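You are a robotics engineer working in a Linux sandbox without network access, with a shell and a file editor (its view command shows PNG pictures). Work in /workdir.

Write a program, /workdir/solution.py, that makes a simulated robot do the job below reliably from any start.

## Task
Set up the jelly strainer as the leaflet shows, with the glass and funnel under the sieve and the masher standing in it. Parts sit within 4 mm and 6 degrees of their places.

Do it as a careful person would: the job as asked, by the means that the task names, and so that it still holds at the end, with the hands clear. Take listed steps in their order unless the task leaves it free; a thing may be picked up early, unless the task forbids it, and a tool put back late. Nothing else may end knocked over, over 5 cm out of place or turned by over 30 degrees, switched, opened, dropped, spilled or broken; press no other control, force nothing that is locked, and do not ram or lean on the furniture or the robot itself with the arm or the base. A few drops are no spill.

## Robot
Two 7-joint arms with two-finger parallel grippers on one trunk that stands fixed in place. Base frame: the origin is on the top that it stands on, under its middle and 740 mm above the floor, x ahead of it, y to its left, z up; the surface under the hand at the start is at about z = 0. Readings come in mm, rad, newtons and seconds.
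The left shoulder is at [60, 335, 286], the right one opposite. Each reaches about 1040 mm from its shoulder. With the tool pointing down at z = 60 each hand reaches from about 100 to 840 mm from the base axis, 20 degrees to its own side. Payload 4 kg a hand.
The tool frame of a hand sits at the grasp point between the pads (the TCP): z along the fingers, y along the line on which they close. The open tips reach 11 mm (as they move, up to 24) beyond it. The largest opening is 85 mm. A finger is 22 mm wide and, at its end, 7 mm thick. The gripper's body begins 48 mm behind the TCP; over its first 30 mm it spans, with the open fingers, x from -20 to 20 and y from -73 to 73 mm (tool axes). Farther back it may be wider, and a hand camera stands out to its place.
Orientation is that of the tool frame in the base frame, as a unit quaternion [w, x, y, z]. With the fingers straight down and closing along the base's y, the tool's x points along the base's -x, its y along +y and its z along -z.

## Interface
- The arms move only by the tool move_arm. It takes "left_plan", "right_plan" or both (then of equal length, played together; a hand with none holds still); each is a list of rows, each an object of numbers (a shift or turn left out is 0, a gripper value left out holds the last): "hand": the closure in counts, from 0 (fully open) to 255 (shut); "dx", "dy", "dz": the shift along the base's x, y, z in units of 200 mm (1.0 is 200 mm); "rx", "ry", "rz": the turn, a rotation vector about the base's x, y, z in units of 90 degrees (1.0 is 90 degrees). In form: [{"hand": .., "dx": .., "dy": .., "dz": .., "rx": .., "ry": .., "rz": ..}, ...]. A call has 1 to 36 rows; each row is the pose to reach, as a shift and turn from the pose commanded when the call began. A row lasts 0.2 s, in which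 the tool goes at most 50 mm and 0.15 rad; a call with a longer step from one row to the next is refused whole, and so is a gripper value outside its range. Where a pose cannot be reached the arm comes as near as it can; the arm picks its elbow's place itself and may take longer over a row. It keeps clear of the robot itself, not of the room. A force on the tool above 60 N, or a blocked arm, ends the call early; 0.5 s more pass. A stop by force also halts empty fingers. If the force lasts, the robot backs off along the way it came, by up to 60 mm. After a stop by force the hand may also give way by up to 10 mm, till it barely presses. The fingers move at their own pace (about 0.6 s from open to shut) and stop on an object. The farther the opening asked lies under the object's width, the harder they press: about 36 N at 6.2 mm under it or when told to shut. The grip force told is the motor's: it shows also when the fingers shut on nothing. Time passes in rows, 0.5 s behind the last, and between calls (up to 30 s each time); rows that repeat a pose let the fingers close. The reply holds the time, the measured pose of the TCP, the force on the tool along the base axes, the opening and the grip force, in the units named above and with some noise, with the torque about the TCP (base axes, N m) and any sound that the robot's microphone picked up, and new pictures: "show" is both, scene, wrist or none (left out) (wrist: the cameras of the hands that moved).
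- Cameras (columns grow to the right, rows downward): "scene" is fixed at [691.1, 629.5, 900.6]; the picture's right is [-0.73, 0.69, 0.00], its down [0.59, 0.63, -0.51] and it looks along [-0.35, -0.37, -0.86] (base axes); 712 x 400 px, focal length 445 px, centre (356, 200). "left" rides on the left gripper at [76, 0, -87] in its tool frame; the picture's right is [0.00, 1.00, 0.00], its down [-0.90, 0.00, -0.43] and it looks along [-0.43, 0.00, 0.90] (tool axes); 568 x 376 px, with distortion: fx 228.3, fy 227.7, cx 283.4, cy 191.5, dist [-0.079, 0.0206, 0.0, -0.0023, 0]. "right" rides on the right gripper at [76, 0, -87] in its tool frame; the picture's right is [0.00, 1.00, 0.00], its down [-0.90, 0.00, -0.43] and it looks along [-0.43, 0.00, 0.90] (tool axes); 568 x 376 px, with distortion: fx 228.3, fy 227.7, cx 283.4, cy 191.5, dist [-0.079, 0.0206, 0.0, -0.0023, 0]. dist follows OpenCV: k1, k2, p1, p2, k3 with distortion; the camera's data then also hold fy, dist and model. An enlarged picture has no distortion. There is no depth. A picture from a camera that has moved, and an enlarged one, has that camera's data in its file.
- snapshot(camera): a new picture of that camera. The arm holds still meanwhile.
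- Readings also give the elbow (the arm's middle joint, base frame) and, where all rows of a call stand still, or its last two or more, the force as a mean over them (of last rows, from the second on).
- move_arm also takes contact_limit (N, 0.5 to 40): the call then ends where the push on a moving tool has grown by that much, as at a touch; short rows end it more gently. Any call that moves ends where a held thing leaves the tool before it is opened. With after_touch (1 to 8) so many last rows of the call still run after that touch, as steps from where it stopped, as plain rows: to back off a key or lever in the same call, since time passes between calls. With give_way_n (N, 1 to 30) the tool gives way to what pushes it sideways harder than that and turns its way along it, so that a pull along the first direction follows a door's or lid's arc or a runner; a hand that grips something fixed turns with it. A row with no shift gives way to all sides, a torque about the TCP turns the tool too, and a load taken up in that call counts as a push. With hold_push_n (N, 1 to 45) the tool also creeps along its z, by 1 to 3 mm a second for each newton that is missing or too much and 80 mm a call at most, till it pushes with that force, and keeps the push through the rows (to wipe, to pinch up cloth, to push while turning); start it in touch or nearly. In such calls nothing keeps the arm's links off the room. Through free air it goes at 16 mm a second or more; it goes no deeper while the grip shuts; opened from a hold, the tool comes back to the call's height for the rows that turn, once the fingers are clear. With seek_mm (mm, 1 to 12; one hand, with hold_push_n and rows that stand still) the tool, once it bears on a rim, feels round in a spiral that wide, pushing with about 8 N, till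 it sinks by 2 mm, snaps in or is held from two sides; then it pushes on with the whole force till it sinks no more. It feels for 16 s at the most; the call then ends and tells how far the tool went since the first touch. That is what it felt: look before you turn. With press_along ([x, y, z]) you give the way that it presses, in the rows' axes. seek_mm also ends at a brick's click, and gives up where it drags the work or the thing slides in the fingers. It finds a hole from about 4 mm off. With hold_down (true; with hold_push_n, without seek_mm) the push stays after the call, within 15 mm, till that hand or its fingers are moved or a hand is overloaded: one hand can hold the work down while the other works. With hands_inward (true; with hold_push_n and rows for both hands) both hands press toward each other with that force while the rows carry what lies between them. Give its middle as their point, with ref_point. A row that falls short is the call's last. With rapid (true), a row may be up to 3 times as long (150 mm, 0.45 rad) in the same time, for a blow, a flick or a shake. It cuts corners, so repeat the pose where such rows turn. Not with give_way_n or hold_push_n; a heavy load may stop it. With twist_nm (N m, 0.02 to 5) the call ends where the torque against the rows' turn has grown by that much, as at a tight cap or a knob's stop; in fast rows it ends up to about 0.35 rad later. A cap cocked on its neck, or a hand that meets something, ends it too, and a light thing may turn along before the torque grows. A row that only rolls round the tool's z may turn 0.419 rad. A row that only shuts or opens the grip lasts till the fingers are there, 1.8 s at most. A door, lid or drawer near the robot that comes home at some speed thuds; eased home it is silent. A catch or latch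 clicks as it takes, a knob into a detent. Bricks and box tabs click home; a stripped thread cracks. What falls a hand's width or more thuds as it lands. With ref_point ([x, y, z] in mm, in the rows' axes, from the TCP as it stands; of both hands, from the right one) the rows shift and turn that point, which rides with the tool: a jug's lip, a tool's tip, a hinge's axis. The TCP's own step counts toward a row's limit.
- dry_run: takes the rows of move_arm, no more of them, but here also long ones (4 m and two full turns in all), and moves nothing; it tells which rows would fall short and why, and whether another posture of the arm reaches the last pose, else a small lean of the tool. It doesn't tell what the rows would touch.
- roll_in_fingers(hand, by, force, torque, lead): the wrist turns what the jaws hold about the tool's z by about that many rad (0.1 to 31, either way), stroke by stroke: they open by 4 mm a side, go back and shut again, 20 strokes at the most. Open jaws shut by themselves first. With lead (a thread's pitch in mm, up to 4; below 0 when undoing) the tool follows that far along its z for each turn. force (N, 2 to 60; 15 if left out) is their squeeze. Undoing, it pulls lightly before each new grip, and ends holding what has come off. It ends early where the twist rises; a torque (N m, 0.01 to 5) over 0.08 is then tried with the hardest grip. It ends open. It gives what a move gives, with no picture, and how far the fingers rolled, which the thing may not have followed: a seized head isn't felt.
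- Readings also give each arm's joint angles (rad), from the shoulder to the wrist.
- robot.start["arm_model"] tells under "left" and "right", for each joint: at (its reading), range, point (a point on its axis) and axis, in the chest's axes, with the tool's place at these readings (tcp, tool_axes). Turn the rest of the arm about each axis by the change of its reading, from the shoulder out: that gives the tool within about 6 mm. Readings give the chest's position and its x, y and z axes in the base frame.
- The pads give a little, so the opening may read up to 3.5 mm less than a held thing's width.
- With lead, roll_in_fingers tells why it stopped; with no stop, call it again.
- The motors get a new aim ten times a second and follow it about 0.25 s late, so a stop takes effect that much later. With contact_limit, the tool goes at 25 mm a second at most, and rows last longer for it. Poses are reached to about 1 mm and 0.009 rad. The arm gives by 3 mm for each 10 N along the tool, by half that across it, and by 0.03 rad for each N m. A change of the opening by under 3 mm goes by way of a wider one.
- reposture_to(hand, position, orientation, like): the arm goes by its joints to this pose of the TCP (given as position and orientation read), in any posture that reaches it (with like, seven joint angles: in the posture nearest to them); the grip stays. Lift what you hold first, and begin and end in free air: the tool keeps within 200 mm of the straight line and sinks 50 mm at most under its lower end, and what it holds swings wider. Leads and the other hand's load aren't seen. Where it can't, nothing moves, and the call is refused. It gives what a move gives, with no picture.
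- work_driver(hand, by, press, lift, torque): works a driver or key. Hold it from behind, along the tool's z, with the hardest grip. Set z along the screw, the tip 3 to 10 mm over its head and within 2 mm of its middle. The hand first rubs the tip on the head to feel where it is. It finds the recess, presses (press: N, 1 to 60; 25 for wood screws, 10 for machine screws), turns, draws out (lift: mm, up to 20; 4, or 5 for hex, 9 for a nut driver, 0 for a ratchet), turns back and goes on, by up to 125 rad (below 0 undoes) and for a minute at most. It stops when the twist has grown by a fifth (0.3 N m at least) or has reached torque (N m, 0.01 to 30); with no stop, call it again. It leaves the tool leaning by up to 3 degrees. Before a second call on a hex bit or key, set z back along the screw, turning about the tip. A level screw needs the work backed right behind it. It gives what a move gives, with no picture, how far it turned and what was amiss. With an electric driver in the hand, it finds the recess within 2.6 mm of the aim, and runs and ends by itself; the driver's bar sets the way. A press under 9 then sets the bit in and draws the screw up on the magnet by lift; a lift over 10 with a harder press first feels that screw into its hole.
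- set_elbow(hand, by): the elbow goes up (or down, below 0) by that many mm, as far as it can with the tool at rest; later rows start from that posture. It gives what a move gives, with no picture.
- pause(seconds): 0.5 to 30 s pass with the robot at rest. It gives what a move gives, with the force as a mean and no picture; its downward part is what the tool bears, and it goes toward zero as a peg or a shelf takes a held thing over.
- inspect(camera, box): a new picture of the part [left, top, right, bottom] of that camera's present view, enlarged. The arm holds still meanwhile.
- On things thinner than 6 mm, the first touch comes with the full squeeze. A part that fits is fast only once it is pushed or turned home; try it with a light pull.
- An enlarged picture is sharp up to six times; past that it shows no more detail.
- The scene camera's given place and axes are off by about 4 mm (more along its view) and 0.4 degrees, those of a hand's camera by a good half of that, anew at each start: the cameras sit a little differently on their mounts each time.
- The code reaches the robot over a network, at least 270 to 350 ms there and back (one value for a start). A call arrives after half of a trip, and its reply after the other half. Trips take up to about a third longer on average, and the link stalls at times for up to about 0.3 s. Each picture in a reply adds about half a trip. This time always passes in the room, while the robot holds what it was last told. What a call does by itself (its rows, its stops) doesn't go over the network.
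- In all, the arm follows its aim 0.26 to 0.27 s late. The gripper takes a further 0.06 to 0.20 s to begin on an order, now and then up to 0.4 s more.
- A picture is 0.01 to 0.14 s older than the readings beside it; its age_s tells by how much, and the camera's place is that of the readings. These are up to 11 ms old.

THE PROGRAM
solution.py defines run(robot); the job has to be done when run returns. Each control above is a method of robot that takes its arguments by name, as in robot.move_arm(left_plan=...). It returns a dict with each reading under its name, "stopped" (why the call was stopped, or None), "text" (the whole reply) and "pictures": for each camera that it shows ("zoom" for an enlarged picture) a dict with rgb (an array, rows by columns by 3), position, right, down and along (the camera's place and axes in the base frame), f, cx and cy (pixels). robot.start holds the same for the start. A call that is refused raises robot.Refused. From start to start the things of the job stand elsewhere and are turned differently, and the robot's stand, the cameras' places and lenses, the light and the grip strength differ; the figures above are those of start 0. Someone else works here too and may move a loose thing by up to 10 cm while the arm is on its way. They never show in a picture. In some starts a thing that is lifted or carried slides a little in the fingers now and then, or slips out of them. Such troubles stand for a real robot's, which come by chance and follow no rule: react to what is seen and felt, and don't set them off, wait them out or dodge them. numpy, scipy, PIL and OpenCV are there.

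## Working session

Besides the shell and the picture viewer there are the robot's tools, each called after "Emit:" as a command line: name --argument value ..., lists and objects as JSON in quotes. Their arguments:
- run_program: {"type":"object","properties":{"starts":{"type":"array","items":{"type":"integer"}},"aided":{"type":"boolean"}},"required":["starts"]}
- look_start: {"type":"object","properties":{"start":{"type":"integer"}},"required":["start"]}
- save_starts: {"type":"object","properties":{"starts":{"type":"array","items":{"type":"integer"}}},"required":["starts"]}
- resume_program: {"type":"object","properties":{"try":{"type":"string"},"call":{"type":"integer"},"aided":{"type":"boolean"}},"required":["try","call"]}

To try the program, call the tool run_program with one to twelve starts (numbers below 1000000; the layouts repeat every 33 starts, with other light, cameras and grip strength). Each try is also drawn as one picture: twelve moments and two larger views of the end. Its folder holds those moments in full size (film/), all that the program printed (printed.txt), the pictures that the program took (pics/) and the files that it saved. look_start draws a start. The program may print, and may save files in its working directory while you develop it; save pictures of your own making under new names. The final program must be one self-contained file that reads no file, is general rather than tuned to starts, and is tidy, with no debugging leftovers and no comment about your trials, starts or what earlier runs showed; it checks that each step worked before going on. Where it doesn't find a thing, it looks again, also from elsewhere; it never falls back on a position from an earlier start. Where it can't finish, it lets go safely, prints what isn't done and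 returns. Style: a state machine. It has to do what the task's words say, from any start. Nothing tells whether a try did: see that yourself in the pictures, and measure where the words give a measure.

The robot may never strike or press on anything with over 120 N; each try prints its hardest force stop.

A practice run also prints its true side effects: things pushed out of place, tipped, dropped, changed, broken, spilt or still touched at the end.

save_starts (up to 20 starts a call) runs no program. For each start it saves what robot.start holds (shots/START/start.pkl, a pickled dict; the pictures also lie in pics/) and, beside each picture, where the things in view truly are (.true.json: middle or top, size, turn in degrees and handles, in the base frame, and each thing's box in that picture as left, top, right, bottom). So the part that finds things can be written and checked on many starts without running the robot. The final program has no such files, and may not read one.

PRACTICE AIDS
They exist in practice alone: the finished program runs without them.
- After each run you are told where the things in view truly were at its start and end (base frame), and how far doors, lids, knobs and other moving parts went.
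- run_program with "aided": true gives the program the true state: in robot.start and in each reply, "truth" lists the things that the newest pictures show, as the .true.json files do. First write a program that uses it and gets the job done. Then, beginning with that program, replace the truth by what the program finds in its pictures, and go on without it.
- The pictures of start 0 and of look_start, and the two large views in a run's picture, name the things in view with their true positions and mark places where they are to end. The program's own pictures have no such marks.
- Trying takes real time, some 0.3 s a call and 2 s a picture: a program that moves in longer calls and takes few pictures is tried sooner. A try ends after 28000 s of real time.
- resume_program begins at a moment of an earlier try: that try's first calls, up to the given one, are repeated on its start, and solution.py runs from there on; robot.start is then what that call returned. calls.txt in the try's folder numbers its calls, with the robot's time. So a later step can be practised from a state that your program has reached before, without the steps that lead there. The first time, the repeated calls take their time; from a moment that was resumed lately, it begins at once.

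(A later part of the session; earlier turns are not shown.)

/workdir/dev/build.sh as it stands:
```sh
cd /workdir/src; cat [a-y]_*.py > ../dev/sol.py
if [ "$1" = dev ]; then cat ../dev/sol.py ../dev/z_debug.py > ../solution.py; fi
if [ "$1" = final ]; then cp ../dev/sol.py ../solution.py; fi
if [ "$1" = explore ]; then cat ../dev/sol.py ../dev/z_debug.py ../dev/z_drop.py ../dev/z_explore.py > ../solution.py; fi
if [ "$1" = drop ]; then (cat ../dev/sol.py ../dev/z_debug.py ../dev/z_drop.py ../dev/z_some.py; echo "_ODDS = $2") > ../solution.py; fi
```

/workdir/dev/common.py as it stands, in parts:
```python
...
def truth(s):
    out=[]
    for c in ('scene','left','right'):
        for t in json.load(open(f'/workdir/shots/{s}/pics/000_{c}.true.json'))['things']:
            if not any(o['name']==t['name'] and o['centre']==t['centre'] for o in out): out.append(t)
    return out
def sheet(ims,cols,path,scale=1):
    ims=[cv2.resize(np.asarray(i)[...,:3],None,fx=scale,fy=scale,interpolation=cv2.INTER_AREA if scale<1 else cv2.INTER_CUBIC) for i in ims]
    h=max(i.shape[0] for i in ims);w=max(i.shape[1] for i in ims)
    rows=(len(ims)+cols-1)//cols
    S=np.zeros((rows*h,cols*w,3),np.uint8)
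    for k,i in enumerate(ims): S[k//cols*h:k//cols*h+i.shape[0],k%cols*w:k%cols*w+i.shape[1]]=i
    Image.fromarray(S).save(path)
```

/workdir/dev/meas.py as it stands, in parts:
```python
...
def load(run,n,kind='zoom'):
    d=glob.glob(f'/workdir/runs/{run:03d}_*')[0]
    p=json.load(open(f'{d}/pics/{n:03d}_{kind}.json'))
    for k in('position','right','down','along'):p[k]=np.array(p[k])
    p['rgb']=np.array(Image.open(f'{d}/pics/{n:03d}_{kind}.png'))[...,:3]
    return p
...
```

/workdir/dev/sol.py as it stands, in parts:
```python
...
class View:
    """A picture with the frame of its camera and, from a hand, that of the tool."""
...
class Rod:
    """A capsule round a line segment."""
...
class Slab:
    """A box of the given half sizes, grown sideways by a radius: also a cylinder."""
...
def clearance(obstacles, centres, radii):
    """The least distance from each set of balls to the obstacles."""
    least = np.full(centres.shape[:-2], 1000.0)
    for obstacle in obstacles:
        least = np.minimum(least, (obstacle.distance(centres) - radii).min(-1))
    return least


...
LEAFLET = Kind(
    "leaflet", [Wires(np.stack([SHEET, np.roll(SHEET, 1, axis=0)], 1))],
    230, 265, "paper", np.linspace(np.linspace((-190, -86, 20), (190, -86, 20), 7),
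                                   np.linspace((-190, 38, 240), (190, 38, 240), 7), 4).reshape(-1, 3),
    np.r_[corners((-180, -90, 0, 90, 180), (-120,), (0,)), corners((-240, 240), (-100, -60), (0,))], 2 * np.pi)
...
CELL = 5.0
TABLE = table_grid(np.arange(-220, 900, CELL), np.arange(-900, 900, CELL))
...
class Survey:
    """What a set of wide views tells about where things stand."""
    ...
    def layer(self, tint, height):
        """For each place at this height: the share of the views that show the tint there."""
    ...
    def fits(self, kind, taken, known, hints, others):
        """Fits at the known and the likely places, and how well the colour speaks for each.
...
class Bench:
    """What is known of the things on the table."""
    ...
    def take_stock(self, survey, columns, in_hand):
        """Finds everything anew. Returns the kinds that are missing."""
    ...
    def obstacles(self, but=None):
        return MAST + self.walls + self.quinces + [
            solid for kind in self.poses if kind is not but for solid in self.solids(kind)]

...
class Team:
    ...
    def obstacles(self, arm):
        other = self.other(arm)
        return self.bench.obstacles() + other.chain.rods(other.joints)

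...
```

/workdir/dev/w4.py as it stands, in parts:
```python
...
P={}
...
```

```bash
cd /workdir && ls runs | tail -20; cd dev; python story.py 027 3 2>&1 | cut -c1-220 | tail -60; cat z_drop.py z_some.py; cat mockfall.py
```

```text
025_start214
025_start215
025_start216
025_start217
026_start218
026_start219
026_start220
026_start221
026_start222
026_start223
026_start224
026_start225
026_start226
026_start227
026_start228
026_start229
027_start15
027_start26
027_start3
027_start30
== 027_start3
26 DROP glass 11 15  263,-290,234 | EXA11 m.70 l91/92 e1 @483,-288,29; APP12 m.54 l91/92 e1 d0; GRA13 m.52 l91/92 e1 d0; LAY14 m.59 l90/91 e1 d1; <70 LAY: glass had to be put down for a new grip> EXA15 m.69 l92/92 e1 @45

# ---- development: let parts go in mid-carry to practise the recovery
import os
_dice = np.random.default_rng()
def _let_go(self):
    arm = self.arm; play = arm.play
    def short(tools, opening=None, **o):
        del arm.play
        k = int(_dice.integers(1, min(len(tools), 30)))
        rows = []
        for tool in tools[:k + 3]:
            rows.append(dict(zip(("dx", "dy", "dz", "rx", "ry", "rz"), np.r_[(tool[:3, 3] - arm.aim[:3, 3]) / 200, Rotation.from_matrix(tool[:3, :3] @ arm.aim[:3, :3].T).as_rotvec() / (np.pi / 2)].tolist())))
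        rows[k]['hand'] = max(0, int(255 * (1 - (arm.opening + 5) / 85)))
        log('DROP', self.step.kind.name, k, len(tools), tools[k][:3, 3])
        r = arm.robot.move_arm(**{arm.side + '_plan': rows}); arm.read(r); arm.aim = arm.tool if r['stopped'] else tool
        arm.set_opening(0)
        return 'the held thing left the tool'
    arm.play = short
_carry0 = Job.carry
def _carry(self):
    i = STEPS.index(self.step)
    if i not in _S.setdefault('tried', set()):
        _S['tried'].add(i)
        if _dice.uniform() < _ODDS[i]: _let_go(self)
    return _carry0(self)
Job.carry = _carry
from mock import *
def fall(a):
    n,i,lean=a;T=trial(n,-1);rng=np.random.default_rng(n*10+i);step=STEPS[i];k=step.kind
    R=Fake(n);J=R.job=Job(R);B=J.bench
    B.built={s:s.seat for s in STEPS[:i]};B.stocked=B.stocked[:max(0,min(3,4-i))];B.poses={a:b[0] for a,b in T.items() if a in B.sought() and a is not k}
    src=T[BLOCK if k is LEG else k][0][:3,3]
    for _ in range(999):
        c=src+rng.uniform(0,1)*(T[FOOT][0][:3,3]-src)+rng.normal(0,70,3);p=upright(c[0],c[1],0,rng.uniform(0,7))@k.resting(lean*DEG if lean else k.lying)
        if clearance(B.obstacles()+[Rod((60,y,0),(60,y,99),50) for y in(330,-330)],place(p,k.skin),0)>.5 and c[0]>0:break
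    T[k]=[p];B.upset[k]=[]
    sol.fit_fallen=lambda v,k,g,o:Fit(g,.9*bool(v),99)
    used=[];g=J.grasp;lg=J.let_go
    def grasp(): used.append(J.arm.side[0]+f'{J.arm.pose[4]/DEG:.0f}');return g()
    def let_go(b): used.append(f'>{J.arm.pose[4]/DEG:.0f}');lg(b);T[k]=[frame(2*UP)@B.poses[k]]
    J.grasp=grasp;J.let_go=let_go;ns=J.next_step;J.next_step=lambda:State.DONE if step in B.built else ns()
    for arm in J.team.free:arm.calibrated=True
    o=io.StringIO();t=time.time()
    with contextlib.redirect_stdout(o):J.run()
    return f"{n} {k.name}{i} {'OK' if step in B.built else 'FAIL'} {c[:2].round()} {yaw_of(p)/DEG:.0f} {' '.join(used)} cpu{time.time()-t:.0f} "+o.getvalue().replace(f'lay_down: the {k.name} had to be put down for a new grip\n','').replace('\n','; ')[:90]
if __name__=='__main__':
    from multiprocessing import Pool
    with Pool(2) as P:
        for r in P.imap(fall,eval(sys.argv[1])):print(r,flush=True)
```

```bash
cd /workdir && ls runs/027_start3 runs/027_start3/film; ls runs/027_start3/pics | tail -30; grep -n "touched" runs/027_start3/printed.txt | head; cat dev/around.sh; cat dev/z_debug.py
```

```text
runs/027_start3:
calls.txt
film
film.png
fits.pkl
log.txt
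pics
printed.txt
solution.py

runs/027_start3/film:
00_0s.png
01_30s.png
02_51s.png
03_78s.png
04_129s.png
05_151s.png
06_191s.png
07_240s.png
08_320s.png
09_400s.png
10_507s.png
11_631s.png
188_zoom.json
188_zoom.png
191_zoom.json
191_zoom.png
197_zoom.json
197_zoom.png
205_right.json
205_right.png
207_right.json
207_right.png
209_right.json
209_right.png
213_zoom.json
213_zoom.png
217_zoom.json
217_zoom.png
221_zoom.json
221_zoom.png
230_right.json
230_right.png
232_right.json
232_right.png
235_right.json
235_right.png
239_zoom.json
239_zoom.png
242_zoom.json
242_zoom.png
247_zoom.json
247_zoom.png
3:grasp: the fingers touched something on their way round the glass
4:grasp: the fingers touched something on their way round the glass
5:grasp: the fingers touched something on their way round the glass
6:grasp: the fingers touched something on their way round the glass
7:grasp: the fingers touched something on their way round the glass
8:grasp: the fingers touched something on their way round the glass
# usage: around.sh run start pattern before after [width]
grep -B$4 -A$5 -m${7:-1} -E "$3" /workdir/runs/$(printf %03d $1)_start$2/log.txt | sed -E "${Q:-s/ q \[[^]]*\]//}; s/ +/ /g; s/stopped in row ([0-9]+) \((left|right) hand\): /r\1 /; s/; the commanded pose is now the measured one//; s/the force on the tool changed by as much as was asked/TOUCH/; s/cpu [0-9]+//; s/\{.contact_limit.: ([0-9]+)\}/cl\1/; s/,//g" | cut -c1-${6:-150}


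# ---- development logging
import pickle, time as _time, traceback
np.set_printoptions(precision=2, suppress=True, linewidth=200)
_LOG = open('log.txt', 'w'); _S = dict(t=0, n=0, truth=[], fits=[], job=None)
def log(*a): print(f"[{_S['n']} {_S['t']:.0f}]", *a, file=_LOG, flush=True)
class Spy:
    def __init__(s, r): s._r = r; s.start = r.start; s.Refused = r.Refused
    def __getattr__(s, name):
        f = getattr(s._r, name)
        def g(**k):
            try: r = f(**k)
            except s.Refused as e:
                log('REFUSED', name, e); raise
            _S['n'] += 1; _S['t'] = r.get('time', _S['t'])
            if r.get('truth'): _S['truth'] = r['truth']
            if name in ('move_arm', 'reposture_to', 'set_elbow'):
                h = k.get('hand') or ('left' if 'left_plan' in k else 'right')
                extra = {a: b for a, b in r.items() if a not in s.start and a not in ('stopped', 'text', 'truth') and 'mean' not in a and 'allow' not in a and 'stopped' not in a}
                if name == 'move_arm':
                    row = k[h + '_plan'][-1]; aim = _S['job'].team.arms[h == 'right'].aim[:3, 3] + 200 * np.array([row['dx'], row['dy'], row['dz']])
                    _S.setdefault('moves', []).append((_S['n'], h, len(k[h + '_plan']), k.get('contact_limit'), r['stopped'], aim, r[h + '_position'], r['text']))
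                log('   ', name[:4], h[0], len(k.get(h + '_plan', [])), {a: b for a, b in k.items() if a in ('contact_limit', 'seek_mm')} or '', r[h + '_position'], 'F', r[h + '_contact_force'], 'w', r[h + '_gripper_width'], r[h + '_grip_force'], 'q', np.array(r[h + '_joint angles']), r['stopped'] or '', extra or '')
                head = r['text'].split('time:')[0].strip()
                if len(head) > 60 and 'as much as was asked' not in head: log('      TEXT', head[:400].replace('\n', ' '))
            return r
        return g
_fit = fit_outline
def fit_outline(views, pieces, guess, spread, pivot=None, others=()):
    return _note(_fit(views, pieces, guess, spread, pivot, others), views, pieces, guess, spread, pivot, others)
_held = fit_held
def fit_held(view, kind, guess):
    _S['quiet'] = 1; f = _held(view, kind, guess); _S['quiet'] = 0
    return _note(f, [view], kind.pieces, guess, (1, 0.7, 0.5, 0.005, 0.01, 0.01), view.tool, ())
_fallen = fit_fallen
def fit_fallen(views, kind, guess, others=()):
    _S['quiet'] = 1; f = _fallen(views, kind, guess, others); _S['quiet'] = 0
    if views and 'dist' in views[0].picture: _S.setdefault('wide', []).append(f"{kind.name[:3]}{place(f.pose, kind.middle).round().astype(int).tolist()}l{lean_of(f.pose) / DEG:.0f}:{f.match:.2f}".replace(' ', ''))
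    return _note(f, views, kind.pieces, guess, (0,) * 6, None, others) if views else f
def _note(f, views, pieces, guess, spread, pivot, others):
    if 'dist' not in views[0].picture and not _S.get('quiet'):
        name = next((k.name for k in (FOOT, HOOP, FUNNEL, GLASS, SIEVE, MASHER, LEG, BLOCK) if k.pieces[0] is pieces[0]), '?')
        d = f.pose @ np.linalg.inv(guess); mid = place(f.pose, next((k.middle for k in (FOOT, HOOP, FUNNEL, GLASS, SIEVE, MASHER, LEG, BLOCK) if k.name == name), UP))
        log('  fit', len(_S['fits']), name, f'm{f.match:.2f} n{f.points}', f.pose[:3, 3], 'd', f.pose[:3, 3] - guess[:3, 3], Rotation.from_matrix(d[:3, :3]).as_rotvec() / DEG, f'lean {lean_of(f.pose) / DEG:.1f}', *[f"E{(mid - t['centre']).round(1)} {t['tilt']:.0f}" for t in _S['truth'] if t['name'].endswith(name) and np.linalg.norm(t['centre'] - mid) < 40])
        v = views[0]; ser = lambda ps: [(type(p).__name__, p.__dict__) for p in ps]
        _S['fits'].append(dict(name=name, call=_S['n'], view=(v.picture, v.camera, v.tool, v.opening), views=[(v.picture, v.camera, v.tool, v.opening) for v in views], pieces=ser(pieces), guess=guess, spread=spread, pivot=pivot, others=[(ser(p), w) for p, w in others], pose=f.pose, match=f.match, truth=_S['truth']))
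    return f
_cal = calibrate
def calibrate(views, mount, guess):
    r = _cal(views, mount, guess); D = np.linalg.inv(mount) @ r[0]
    log('  calib', D[:3, 3], Rotation.from_matrix(D[:3, :3]).as_rotvec() / DEG, r[1][:3, 3], 'miss', round(r[2], 2)); return r
_stock = Bench.take_stock
def _ts(self, survey, *a):
    _S.setdefault('surveys', []).append([(v.picture, v.camera, v.tool, v.opening) for v in survey.views])
    r = _stock(self, survey, *a)
    log('  stock', {k.name: (*p[:2, 3].round().astype(int).tolist(), round(yaw_of(p) / DEG)) for k, p in self.poses.items()}, len(self.quinces), survey.wall(1), survey.wall(-1))
    if _S.get('wide'): log('  wide', *_S.pop('wide'))
    return r
Bench.take_stock = _ts
def _wrap(name):
    f = getattr(Job, name)
    def g(self):
        log(name.upper(), self.step.kind.name if self.step else '', f'cpu {_time.process_time():.0f}')
        try: return f(self)
        except Setback as e:
            log('SETBACK', e); raise
    setattr(Job, name, g)
for _s in State:
    if _s is not State.DONE: _wrap(_s.name.lower())
def run(robot):
    try:
        _S['job'] = Job(Spy(robot)); _S['job'].run()
    except Exception:
        log(traceback.format_exc()); print(traceback.format_exc()[-600:])
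    pickle.dump(dict(fits=_S['fits'], surveys=_S.get('surveys'), moves=_S.get('moves')), open('fits.pkl', 'wb'))
```

```bash
cd /workdir && sh dev/around.sh 27 3 "SETBACK the fingers touched" 7 1 170 2
```

```text
[87 234] move r 2 [452.4 -29.5 185.4] F [0.2 1.6 -0.5] w 68.2 0.0 
[88 238] move r 18 [458.8 29.4 102.7] F [-0.7 -0.5 0.4] w 68.2 0.1 
[90 240] fit 16 glass m0.79 n158 [452.33 -18.22 28.18] d [ 0.27 -0.05 0. ] [-0. 0. -0.01] lean 91.9 E[-0.3 -0.6 -0.1] 92
[90 240] GRASP glass 
[91 242] move r 2 [458.4 30.2 78.3] F [-1.1 0.1 0.2] w 68.2 0.1 
[92 243] move r 2 cl6 [459.2 30.2 79.6] F [-1.2 0.2 -0.6] w 68.2 0.0 
[93 246] move r 10 cl4 [459.4 28.9 55.7] F [0.0 0.0 0.4] w 68.2 0.0 r8 TOUCH; the commanded pose now lies on the row's line as far along as the tool got 
[93 246] SETBACK the fingers touched something on their way round the glass
[93 246] RECOVER glass 
--
[112 311] set_ r 0 [459.3 29.6 103.2] F [0.4 0.6 0.0] w 68.3 0.1 
[114 312] fit 18 glass m0.79 n158 [452.11 -18.09 28.25] d [0.27 0.27 0. ] [ 0. 0. -0.04] lean 91.9 E[-0.5 -0.5 -0. ] 92
[114 312] GRASP glass 
[115 314] move r 2 [459.1 28.5 77.5] F [-0.3 -0.8 0.0] w 68.3 0.1 
[116 316] move r 2 cl6 [459.2 30.8 80.5] F [-0.4 0.1 -0.6] w 68.3 0.0 
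[117 317] move r 2 cl6 [458.9 29.8 78.0] F [0.2 -0.1 0.2] w 68.3 0.1 
[118 319] move r 10 cl4 [457.9 29.9 55.3] F [0.3 -0.2 -0.5] w 68.3 0.2 r7 TOUCH; the commanded pose now lies on the row's line as far along as the tool got 
[118 319] SETBACK the fingers touched something on their way round the glass
[118 319] RECOVER glass 
```

View /workdir/runs/027_start3/film.png

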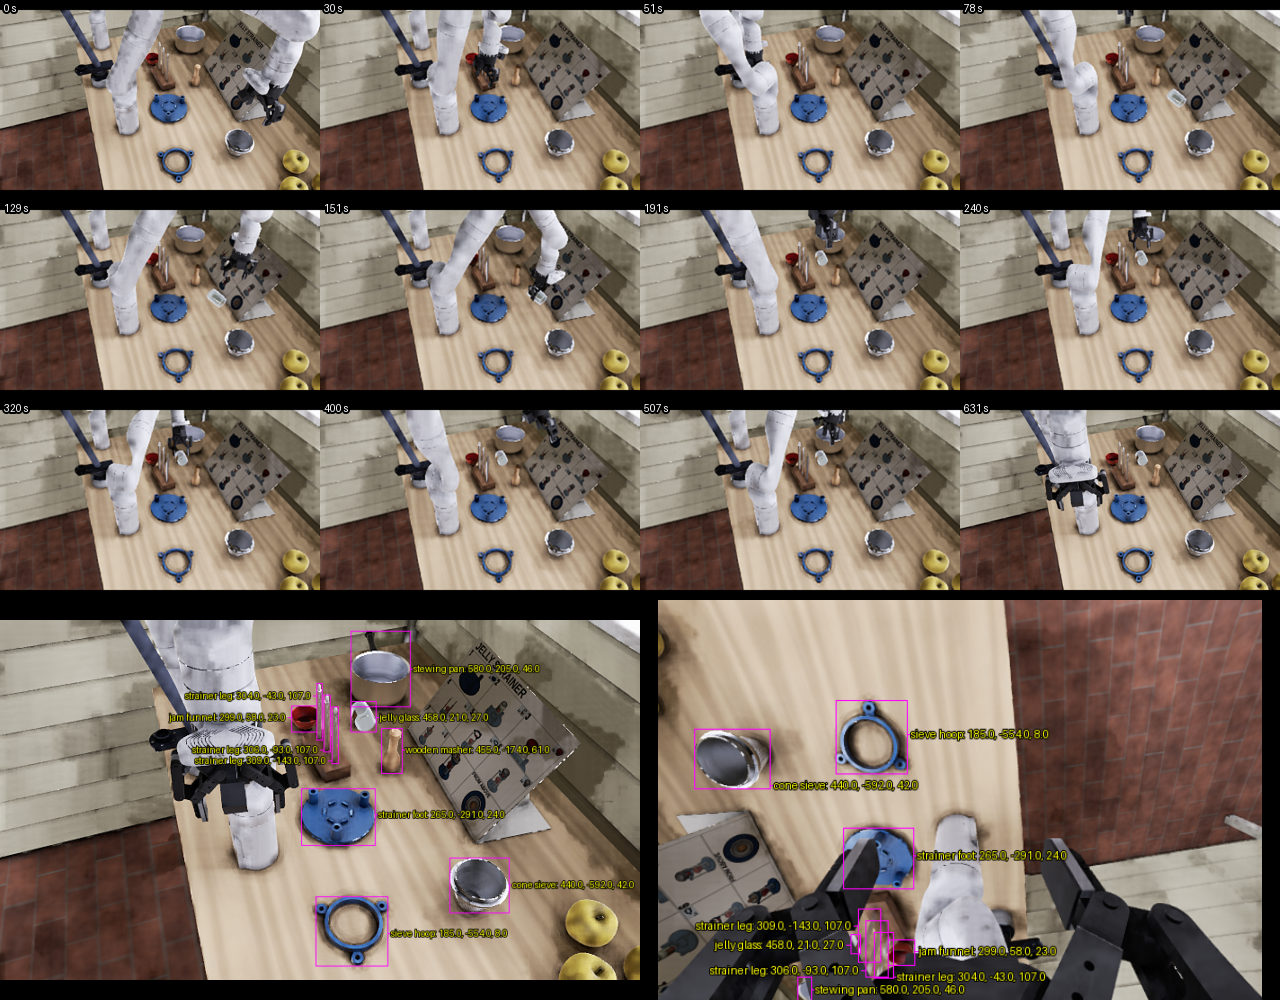

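```bash
cd /workdir/dev && cat pan.py; echo ------; cat mock.py; echo -----; cat common.py; cat ed.py; cat ../src/e_fit.py | sed -n 95,156p
```

```text
from tools import *
for d in sorted(glob.glob('/workdir/runs/01[3-7]_*')):
    n=int(d.split('start')[-1]);S=Survey([View(*v) for v in pickle.load(open(d+'/fits.pkl','rb'))['surveys'][0]])
    T=[t['centre'] for q in (n%33,n) if glob.glob(f'/workdir/shots/{q}') for t in truth(q) if 'pan' in t['name']][:1]
    print(n,[(p[:2,3].astype(int).tolist(),round(float(c),2)) for p,c in S.candidates(PAN,MAST[:1]+[Rod((60,y,0),(60,y,150),53) for y in(330,-330)],2)],T,end='; ')
------
from tools import *
import sol,sys,io,contextlib
class Refused(Exception):pass
class Fake:
    Refused=Refused
    def __init__(s,n):
        s.start=d=start(n);ch=frame(d["chest position"], np.array(d["chest axes"]).T)
        s.c={h:Chain(d['arm_model'][h],ch) for h in('left','right')};s.q={h:np.array(d[h+'_joint angles']) for h in s.c};s.T={h:toolof(d,h) for h in s.c};s.w={h:85. for h in s.c};s.t=0;s.elb=0
        s.M={h:np.linalg.inv(s.T[h])@camera_frame(d['pictures'][h]) for h in s.c};s.minslack=9;s.minroom=99
    def rep(s,text=''):
        r=dict(stopped=None,text=text)
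        for h in s.c:
            x,y,z,w=Rotation.from_matrix(s.T[h][:3,:3]).as_quat()
            r.update({h+'_position':s.T[h][:3,3].copy(),h+'_orientation':[w,x,y,z],h+'_joint angles':s.q[h],h+'_gripper_width':s.w[h],h+'_contact_force':[0,0,0]})
        return r
    def move_arm(s,**k):
        h='left' if 'left_plan' in k else 'right';T0=s.T[h];text='';s.t+=.9
        for r in k[h+'_plan']:
            T=frame(T0[:3,3]+200*np.array([r['dx'],r['dy'],r['dz']]),Rotation.from_rotvec(np.pi/2*np.array([r['rx'],r['ry'],r['rz']])).as_matrix()@T0[:3,:3])
            assert np.linalg.norm(T[:3,3]-s.T[h][:3,3])<=50 and Rotation.from_matrix(T[:3,:3]@s.T[h][:3,:3].T).magnitude()<=.15
            q,sl=s.c[h].converge(s.q[h][None],tool_pose(T)[None],3);s.q[h]=q[0];s.T[h]=T;s.t+=.2
            s.minslack=min(s.minslack,sl[0])
            if sl[0]<0:text='out of reach';print('OOR',q[0],tool_pose(T))
            if 'hand' in r: s.w[h]=85*(1-r['hand']/255) if r['hand']<255 else np.mean(s.job.grip.widths)
        return s.rep(text)
    def pause(s,**k): s.t+=.9;return s.rep()
    def set_elbow(s,hand,by):
        q=s.c[hand].posture(tool_pose(s.T[hand])[None])[0][0];s.q[hand]=s.q[hand]+wrap(q-s.q[hand]);s.t+=3;s.elb+=1;return s.rep()
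    def reposture_to(s,hand,position,orientation,like):
        s.q[hand]=np.array(like);s.T[hand]=frame(position,Rotation.from_quat(np.roll(orientation,-1)).as_matrix());s.t+=8;s.elb+=1;return s.rep()
    def snapshot(s,camera,box=None):
        C=s.T[camera]@s.M[camera];p=dict(s.start['pictures'][camera],position=C[:3,3],right=C[:3,0],down=C[:3,1],along=C[:3,2]);s.t+=.5
        return dict(pictures={camera:p,'zoom':p})
    inspect=snapshot
WALL={1:790,2:790,3:400,4:590,7:750,10:890,11:840,12:790,13:590,15:790,16:790,19:690,20:990,21:640,24:690,26:690,32:690,8:690,23:590,27:690,29:690,30:640}
def trial(n,seed=0):
    T=layout(n);rng=np.random.default_rng(abs(seed)*100+n)
    if seed>0:
        for k in(GLASS,FUNNEL,HOOP,SIEVE,MASHER,FOOT):
            for _ in range(30):
                p=frame(heading(rng.uniform(0,7))*rng.uniform(30,100))@T[k][0];B=Bench();B.poses={a:b[0] for a,b in T.items() if a not in(k,LEG)}
                if clearance(B.obstacles()+[Rod((60,y,0),(60,y,99),50) for y in(330,-330)],(p[:3,3]+5*UP)[None],0)>k.radius+15 and p[0,3]>-40:T[k]=[p];break
    sol.fit_outline=lambda v,p,g,*a,**k:Fit(g,.9,100)
    sol.calibrate=lambda v,m,g:(m,g,0)
    Survey.find=lambda self,kind,*a:T[kind][0]
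    Survey.candidates=lambda self,kind,*a:[(p,1) for p in T.get(QUINCE,[])]
    Survey.wall=lambda self,o:WALL.get(n%33,np.inf) if o>0 else np.inf
    Survey.bare=np.clip(np.minimum(TABLE[...,0]+60,650-abs(TABLE[...,1])),0,999)
    if seed==-1:return T
    R=Fake(n);J=R.job=Job(R);used=[];g=J.grasp
    def grasp(): used.append(J.arm.side[0]+(f'{J.arm.pose[4]/DEG:.0f}' if abs(J.arm.pose[4])>.05 else ''));return g()
    J.grasp=grasp;o=io.StringIO();t=time.time()
    with contextlib.redirect_stdout(o):J.run()
    return f"{n}/{seed} {' '.join(used)} t{R.t:.0f} e{R.elb} cpu{time.time()-t:.0f} sl{R.minslack:.2f} "+o.getvalue().replace('The strainer is set up.\n','').replace('\n','; ')[:230]
def f(a):return trial(*a)
if __name__=='__main__':
    from multiprocessing import Pool
    seed=int(sys.argv[1]);ns=[int(a) for a in sys.argv[2:]] or list(range(33))+[36,69,135]
    with Pool(2) as P:
        for r in P.imap(f,[(n,seed) for n in ns]):print(r,flush=True)
-----
import json,pickle,numpy as np,cv2
from PIL import Image
def start(s): return pickle.load(open(f'/workdir/shots/{s}/start.pkl','rb'))
def truth(s):
    out=[]
    for c in ('scene','left','right'):
        for t in json.load(open(f'/workdir/shots/{s}/pics/000_{c}.true.json'))['things']:
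            if not any(o['name']==t['name'] and o['centre']==t['centre'] for o in out): out.append(t)
    return out
def sheet(ims,cols,path,scale=1):
    ims=[cv2.resize(np.asarray(i)[...,:3],None,fx=scale,fy=scale,interpolation=cv2.INTER_AREA if scale<1 else cv2.INTER_CUBIC) for i in ims]
    h=max(i.shape[0] for i in ims);w=max(i.shape[1] for i in ims)
    rows=(len(ims)+cols-1)//cols
    S=np.zeros((rows*h,cols*w,3),np.uint8)
    for k,i in enumerate(ims): S[k//cols*h:k//cols*h+i.shape[0],k%cols*w:k%cols*w+i.shape[1]]=i
    Image.fromarray(S).save(path)
def sub(f,a,b):
    import glob
    f=glob.glob(f'/workdir/src/{f}_*.py')[0] if len(f)==1 else f
    s=open(f).read();assert s.count(a)==1,(f,a,s.count(a));open(f,'w').write(s.replace(a,b))
def between(f,a,b,new):
    import glob
    f=glob.glob(f'/workdir/src/{f}_*.py')[0] if len(f)==1 else f
    s=open(f).read();i=s.index(a);j=s.index(b,i);open(f,'w').write(s[:i]+new+s[j:])
                columns = np.clip(((trials - change) @ slopes.T).round().astype(int) + reach, 0, 2 * reach)
                scores = field[np.arange(len(slopes)), columns].mean(1) - 0.006 * (trials ** 2).sum(1)
                elite = trials[np.argsort(-scores)[:len(trials) // 20]]
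                a, b, c = elite[dice.integers(len(elite), size=(3, len(trials) - len(elite)))]
                trials = np.r_[elite, a + dice.uniform(0, 0.9, (len(a), 1)) * (b - c)]
            change = elite[0]
        for width in (2.0, 1.4, 1.0, 1.0):
            slopes, strength, offsets, glare = measure(6)
            weights = strength * np.exp(-0.5 * (offsets / width) ** 2)
            best = np.arange(len(slopes)), weights.argmax(1)
            weighted = slopes.T * weights[best] / 4
            change = change + np.linalg.solve(weighted @ slopes + np.eye(6), weighted @ offsets[best] - change)
    except Setback:
        return Fit(guess)
    match = np.average(weights[best], weights=1 - 0.8 * glare)
    return Fit(nudged(guess, pivot, change * spread), match, len(slopes))


def fit_held(view, kind, guess):
    """The pose of a part in the fingers, where it may have slid down or swung."""
    best = fit_outline([view], kind.pieces, guess, (1, 0.7, 0.5, 0.005, 0.01, 0.01), view.tool)
    bar = best.match + 0.06
    for drop, swing in product((0, 7, 14, 21, 28), (0, 0.2, -0.2)):
        start = frame(-drop * UP) @ nudged(guess, view.tool, np.array([0, 0, 0, 0, swing, 0]))
        fit = fit_outline([view], kind.pieces, start, (3.5, 1, 3, 0.02, 0.07, 0.03), view.tool)
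        if fit.match > bar and fit.points > 0.7 * best.points:
            best, bar = fit, fit.match
    return best


def fit_fallen(views, kind, guess, others=()):
    """The pose of a part that may stand or lie in any way near the guess."""
    def fit(start, shift, swing):
        spread = (shift, shift, shift * (1 + kind.height / 200), swing, swing, kind.period * swing)
        return fit_outline(views, kind.pieces, start, spread, start @ frame(kind.middle), others)

    spot = upright(*place(guess, kind.middle)[:2], 4, yaw_of(guess))
    attitudes = [(lean, turn) for lean in (0, np.pi) for turn in np.arange(0, kind.period or 0.1, 40 * DEG)]
    attitudes += [(kind.lying, turn) for turn in np.arange(12) * 30 * DEG if kind.lying]
    starts = [guess] + [spot @ upright(0, 0, 0, turn) @ kind.resting(lean) for lean, turn in attitudes]
    rough = sorted((fit(start, 7, 0.15) for start in starts), key=lambda one: one.match)
    return best_of(fit(fit(one.pose, 5, 0.08).pose, 2, 0.03) for one in rough[-4:])


def calibrate(views, mount, guess):
    """The camera's true mount and the foot's pose, from views of the foot from several sides."""
    fits = [fit_outline([view], FOOT.pieces, guess, (4, 4, 3, 0.01, 0.01, 0.03)) for view in views]
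    marks = np.r_[TRIPOD + SOCKET_TOP * UP, ring(60, FOOT_PLATE, 3) * (-1, -1, 1)]
    seen = [view.project(place(fit.pose, marks)) for view, fit in zip(views, fits)]
    spread = np.array([3, 3, 3, 0.006, 0.006, 0.006, 30, 30, 0.3])

    def unpack(values):
        x, y, yaw = (values * spread)[6:]
        return nudged(mount, mount, (values * spread)[:6]), guess @ upright(x, y, 0, yaw)

    def misses(values):
        trial_mount, foot = unpack(values)
        pixels = [View(view.picture, view.tool @ trial_mount).project(place(foot, marks)) for view in views]
        return np.r_[np.ravel(np.subtract(pixels, seen)), 0.5 * values]

    solution = least_squares(misses, np.zeros(9))
    return unpack(solution.x) + (np.sqrt(np.mean(solution.fun ** 2)),)
```

```bash
cd /workdir/dev && sh build.sh && cat tools.py | head -40 && cat > pan2.py <<'EOF'
from tools import *
import sys
def f(d):
    n=int(d.split('start')[-1]);S=Survey([View(*v) for v in pickle.load(open(d+'/fits.pkl','rb'))['surveys'][0]])
    T=[(t['centre'],t.get('size')) for q in (n%33,n%33+33) if glob.glob(f'/workdir/shots/{q}') for t in truth(q) if 'pan' in t['name']][:1]
    B=Bench();cols=[Rod((60,y,0),(60,y,150),53) for y in(330,-330)];B.take_stock(S,cols,None)
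    known=clearance(B.obstacles()+cols+([Slab(B.poses[LEAFLET],9,(230,120))] if LEAFLET in B.poses else []),TABLE[:,:,None],0)
    odd=np.uint8((S.layer('table',0)<0.25)&(S.inland>0)&(known>15))
    odd=cv2.morphologyEx(odd,cv2.MORPH_CLOSE,np.ones((5,5)))
    D=CELL*cv2.distanceTransform(odd,cv2.DIST_L2,3);out=[]
    im=np.dstack([S.layer('table',0)*255,odd*200,(known<1)*200]).astype(np.uint8).copy()
    for _ in range(4):
        c=np.unravel_index(D.argmax(),D.shape)
        if D[c]<45:break
        out.append((*TABLE[c][:2].astype(int).tolist(),int(D[c])));cv2.circle(im,c[::-1],int(D[c]/5),(255,255,255));D[np.linalg.norm(TABLE-TABLE[c],axis=-1)<1.5*D[c]]=0
    for c,_ in T: cv2.circle(im,(int((c[1]+900)/5),int((c[0]+220)/5)),3,(0,0,255),-1)
    return f'{n} {out} {T}',im
if __name__=='__main__':
    from multiprocessing import Pool
    with Pool(2) as P: R=P.map(f,sorted(glob.glob('/workdir/runs/026_*')))
    for r in R: print(r[0])
    sheet([r[1] for r in R],3,'/workdir/v/a.png')
EOF
OMP_NUM_THREADS=1 python pan2.py
```

```text
from common import *
from sol import *
import glob,time
np.set_printoptions(precision=2,suppress=True,linewidth=170)
def pic(run,n,kind='zoom'):
    d=glob.glob(f'/workdir/runs/{run:03d}_*')[0] if isinstance(run,int) else run
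    p=json.load(open(f'{d}/pics/{n:03d}_{kind}.json'))
    p['rgb']=np.array(Image.open(f'{d}/pics/{n:03d}_{kind}.png'))[...,:3]
    return p
def toolof(d,h):
    w,x,y,z=d[h+'_orientation'];return frame(d[h+'_position'],Rotation.from_quat([x,y,z,w]).as_matrix())
def startviews(s):
    d=start(s);return [View(d['pictures'][h],camera_frame(d['pictures'][h]),toolof(d,h),85) for h in('left','right')]
NAMES={'strainer foot':FOOT,'sieve hoop':HOOP,'jam funnel':FUNNEL,'jelly glass':GLASS,'cone sieve':SIEVE,'wooden masher':MASHER,'leg block':BLOCK,'strainer leg':LEG,'windfall quince':QUINCE,'leaflet':LEAFLET}
def truepose(t):
    k=NAMES.get(t['name']);c=np.array(t['centre']);y=t['yaw']*DEG
    if k is HOOP: c=c-12.3*heading(y+np.pi/2)
    if k in(HOOP,FOOT): y+=np.pi/2
    return upright(c[0],c[1],max(0,t['foot_top_z'][0]),y)
def overlay(v,items,sc=1,im=None):
    im=cv2.resize(v.picture['rgb'],None,fx=sc,fy=sc,interpolation=cv2.INTER_CUBIC) if im is None else im
    for pieces,pose,col in items:
        for u in v.project(visible_outline(v,pieces,pose,())[0]): cv2.circle(im,tuple(int(round((a+.5)*sc-.5)) for a in u),1 if sc>1.2 else 0,col,-1)
    return im
def rundir(run,s=None): return sorted(glob.glob(f'/workdir/runs/{run:03d}_start{"*" if s is None else s}'))[0]
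def data(run,s=None): return pickle.load(open(rundir(run,s)+'/fits.pkl','rb'))
def deser(ps):
    import sol
    out=[]
    for n,d in ps:
        o=object.__new__(getattr(sol,n));o.__dict__.update(d);out.append(o)
    return out
def fitpic(f,sc=1,guess=False):
    v=View(*f['view']);im=cv2.resize(v.picture['rgb'],None,fx=sc,fy=sc,interpolation=cv2.INTER_CUBIC)
    for pose,col in ([(f['guess'],(255,0,255))] if guess else [])+[(f['pose'],(0,255,0))]:
        for u in v.project(visible_outline(v,deser(f['pieces']),pose,[(deser(p),w) for p,w in f['others']])[0]): cv2.circle(im,tuple(int(round((a+.5)*sc-.5)) for a in u),1,col,-1)
    return im
def layout(s):
    T={}
    for q in sorted(int(x.split('/')[-1]) for x in glob.glob('/workdir/shots/*')):
218 [(605, 805, 47)] [([580.0, 805.0, 46.0], [289.0, 176.0, 92.0])]
219 [(540, 485, 61)] [([530.0, 455.0, 46.0], [289.0, 176.0, 92.0])]
220 [] []
221 [(590, 490, 66)] []
222 [(615, 535, 100), (795, -415, 85), (865, -525, 81), (810, -285, 62)] [([580.0, 505.0, 46.0], [289.0, 176.0, 92.0])]
223 [] []
224 [(585, 535, 76), (745, 535, 53)] [([580.0, 505.0, 46.0], [289.0, 176.0, 92.0])]
225 [(595, 530, 76)] [([580.0, 505.0, 46.0], [289.0, 176.0, 92.0])]
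226 [] []
227 [(605, 515, 79), (725, 255, 59), (745, 165, 49)] [([580.0, 505.0, 46.0], [289.0, 176.0, 92.0])]
228 [(895, -135, 138), (640, 555, 114), (835, -480, 71), (795, 630, 64)] [([580.0, 505.0, 46.0], [289.0, 176.0, 92.0])]
229 [] []
```

View /workdir/v/a.png

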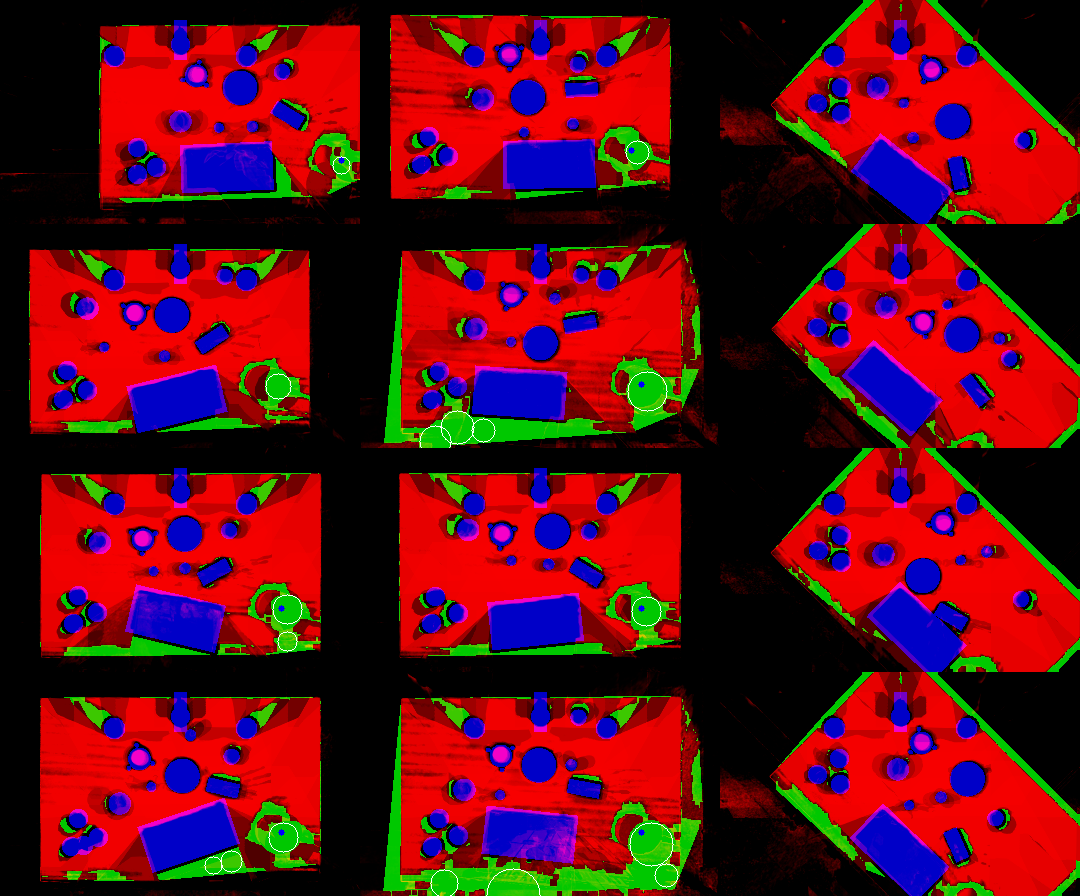

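```bash
cd /workdir/dev && cat > pan2.py <<'EOF'
from tools import *
import sys
def clutter(S,taken):
    odd=np.uint8((S.layer('table',0)<0.3)&(S.inland>20)&(clearance(taken,TABLE[:,:,None],0)>15))
    odd=cv2.morphologyEx(cv2.morphologyEx(odd,cv2.MORPH_OPEN,np.ones((2,2))),cv2.MORPH_CLOSE,np.ones((15,15)))
    D=CELL*cv2.distanceTransform(odd*(clearance(taken,TABLE[:,:,None],0)>15),cv2.DIST_L2,3);out=[]
    while D.max()>60:
        c=np.unravel_index(D.argmax(),D.shape)
        out.append((TABLE[c],D[c]));D[np.linalg.norm(TABLE-TABLE[c],axis=-1)<D[c]]=0
    return out
def f(d):
    n=int(d.split('start')[-1]);S=Survey([View(*v) for v in pickle.load(open(d+'/fits.pkl','rb'))['surveys'][0]])
    T=[t['centre'][:2] for q in (n%33,n%33+33) if glob.glob(f'/workdir/shots/{q}') for t in truth(q) if 'pan' in t['name']][:1]
    B=Bench();cols=[Rod((60,y,0),(60,y,150),53) for y in(330,-330)];B.take_stock(S,cols,None)
    out=clutter(S,B.obstacles()+cols)
    near=sorted((min(np.linalg.norm(c[:2]-p[:2,3])-k.radius-r for k,p in B.poses.items() if k is not LEAFLET),*c[:2],r) for c,r in out)
    pan=min(((np.linalg.norm(c[:2]-T[0]),*(c[:2]-T[0]),r) for c,r in out),default=[]) if T else []
    return f'{n}: n{len(out)} near{[int(a) for a in near[0]] if near else None} pan{[int(a) for a in pan[1:]]}'.replace(', ',',')
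if __name__=='__main__':
    from multiprocessing import Pool
    with Pool(2) as P: R=P.map(f,sorted(glob.glob('/workdir/runs/02[4-7]_*')))
    print('; '.join(R))
EOF
OMP_NUM_THREADS=1 python pan2.py
```

```text
100: n15 near[113,555,480,71] pan[-45,-30,93]; 101: n2 near[122,450,560,85] pan[-30,-45,85]; 104: n2 near[192,895,375,62] pan[]; 105: n2 near[147,895,315,66] pan[]; 107: n9 near[143,-45,410,66] pan[]; 109: n2 near[155,520,650,64] pan[45,-20,110]; 111: n2 near[124,560,565,95] pan[-20,-40,95]; 112: n1 near[259,595,435,62] pan[15,30,62]; 198: n1 near[119,895,355,68] pan[]; 201: n2 near[149,520,180,64] pan[20,50,66]; 202: n2 near[226,595,440,71] pan[15,35,71]; 205: n7 near[147,575,535,96] pan[]; 207: n16 near[169,550,530,63] pan[30,10,103]; 209: n2 near[141,475,640,64] pan[-55,-15,64]; 212: n2 near[125,895,355,66] pan[]; 213: n2 near[175,570,570,90] pan[-10,-35,90]; 214: n3 near[126,490,560,62] pan[45,-40,131]; 215: n6 near[70,895,295,143] pan[]; 216: n1 near[136,895,350,64] pan[]; 217: n3 near[157,625,465,128] pan[45,-40,128]; 218: n2 near[118,550,765,95] pan[-30,-40,95]; 219: n1 near[155,520,415,98] pan[-10,-40,98]; 220: n1 near[104,895,305,62] pan[]; 221: n1 near[256,595,495,68] pan[]; 222: n7 near[199,555,470,98] pan[-25,-35,98]; 223: n1 near[130,895,380,65] pan[]; 224: n3 near[156,560,470,97] pan[-20,-35,97]; 225: n2 near[116,570,480,96] pan[-10,-25,96]; 226: n2 near[125,895,310,66] pan[]; 227: n2 near[136,565,465,102] pan[-15,-40,102]; 228: n10 near[127,550,460,91] pan[-30,-45,91]; 229: n1 near[105,895,315,62] pan[]; 15: n0 nearNone pan[]; 26: n3 near[161,565,475,99] pan[-15,-30,99]; 3: n8 near[148,560,170,95] pan[-20,-35,95]; 30: n2 near[126,540,445,77] pan[10,15,88]
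```

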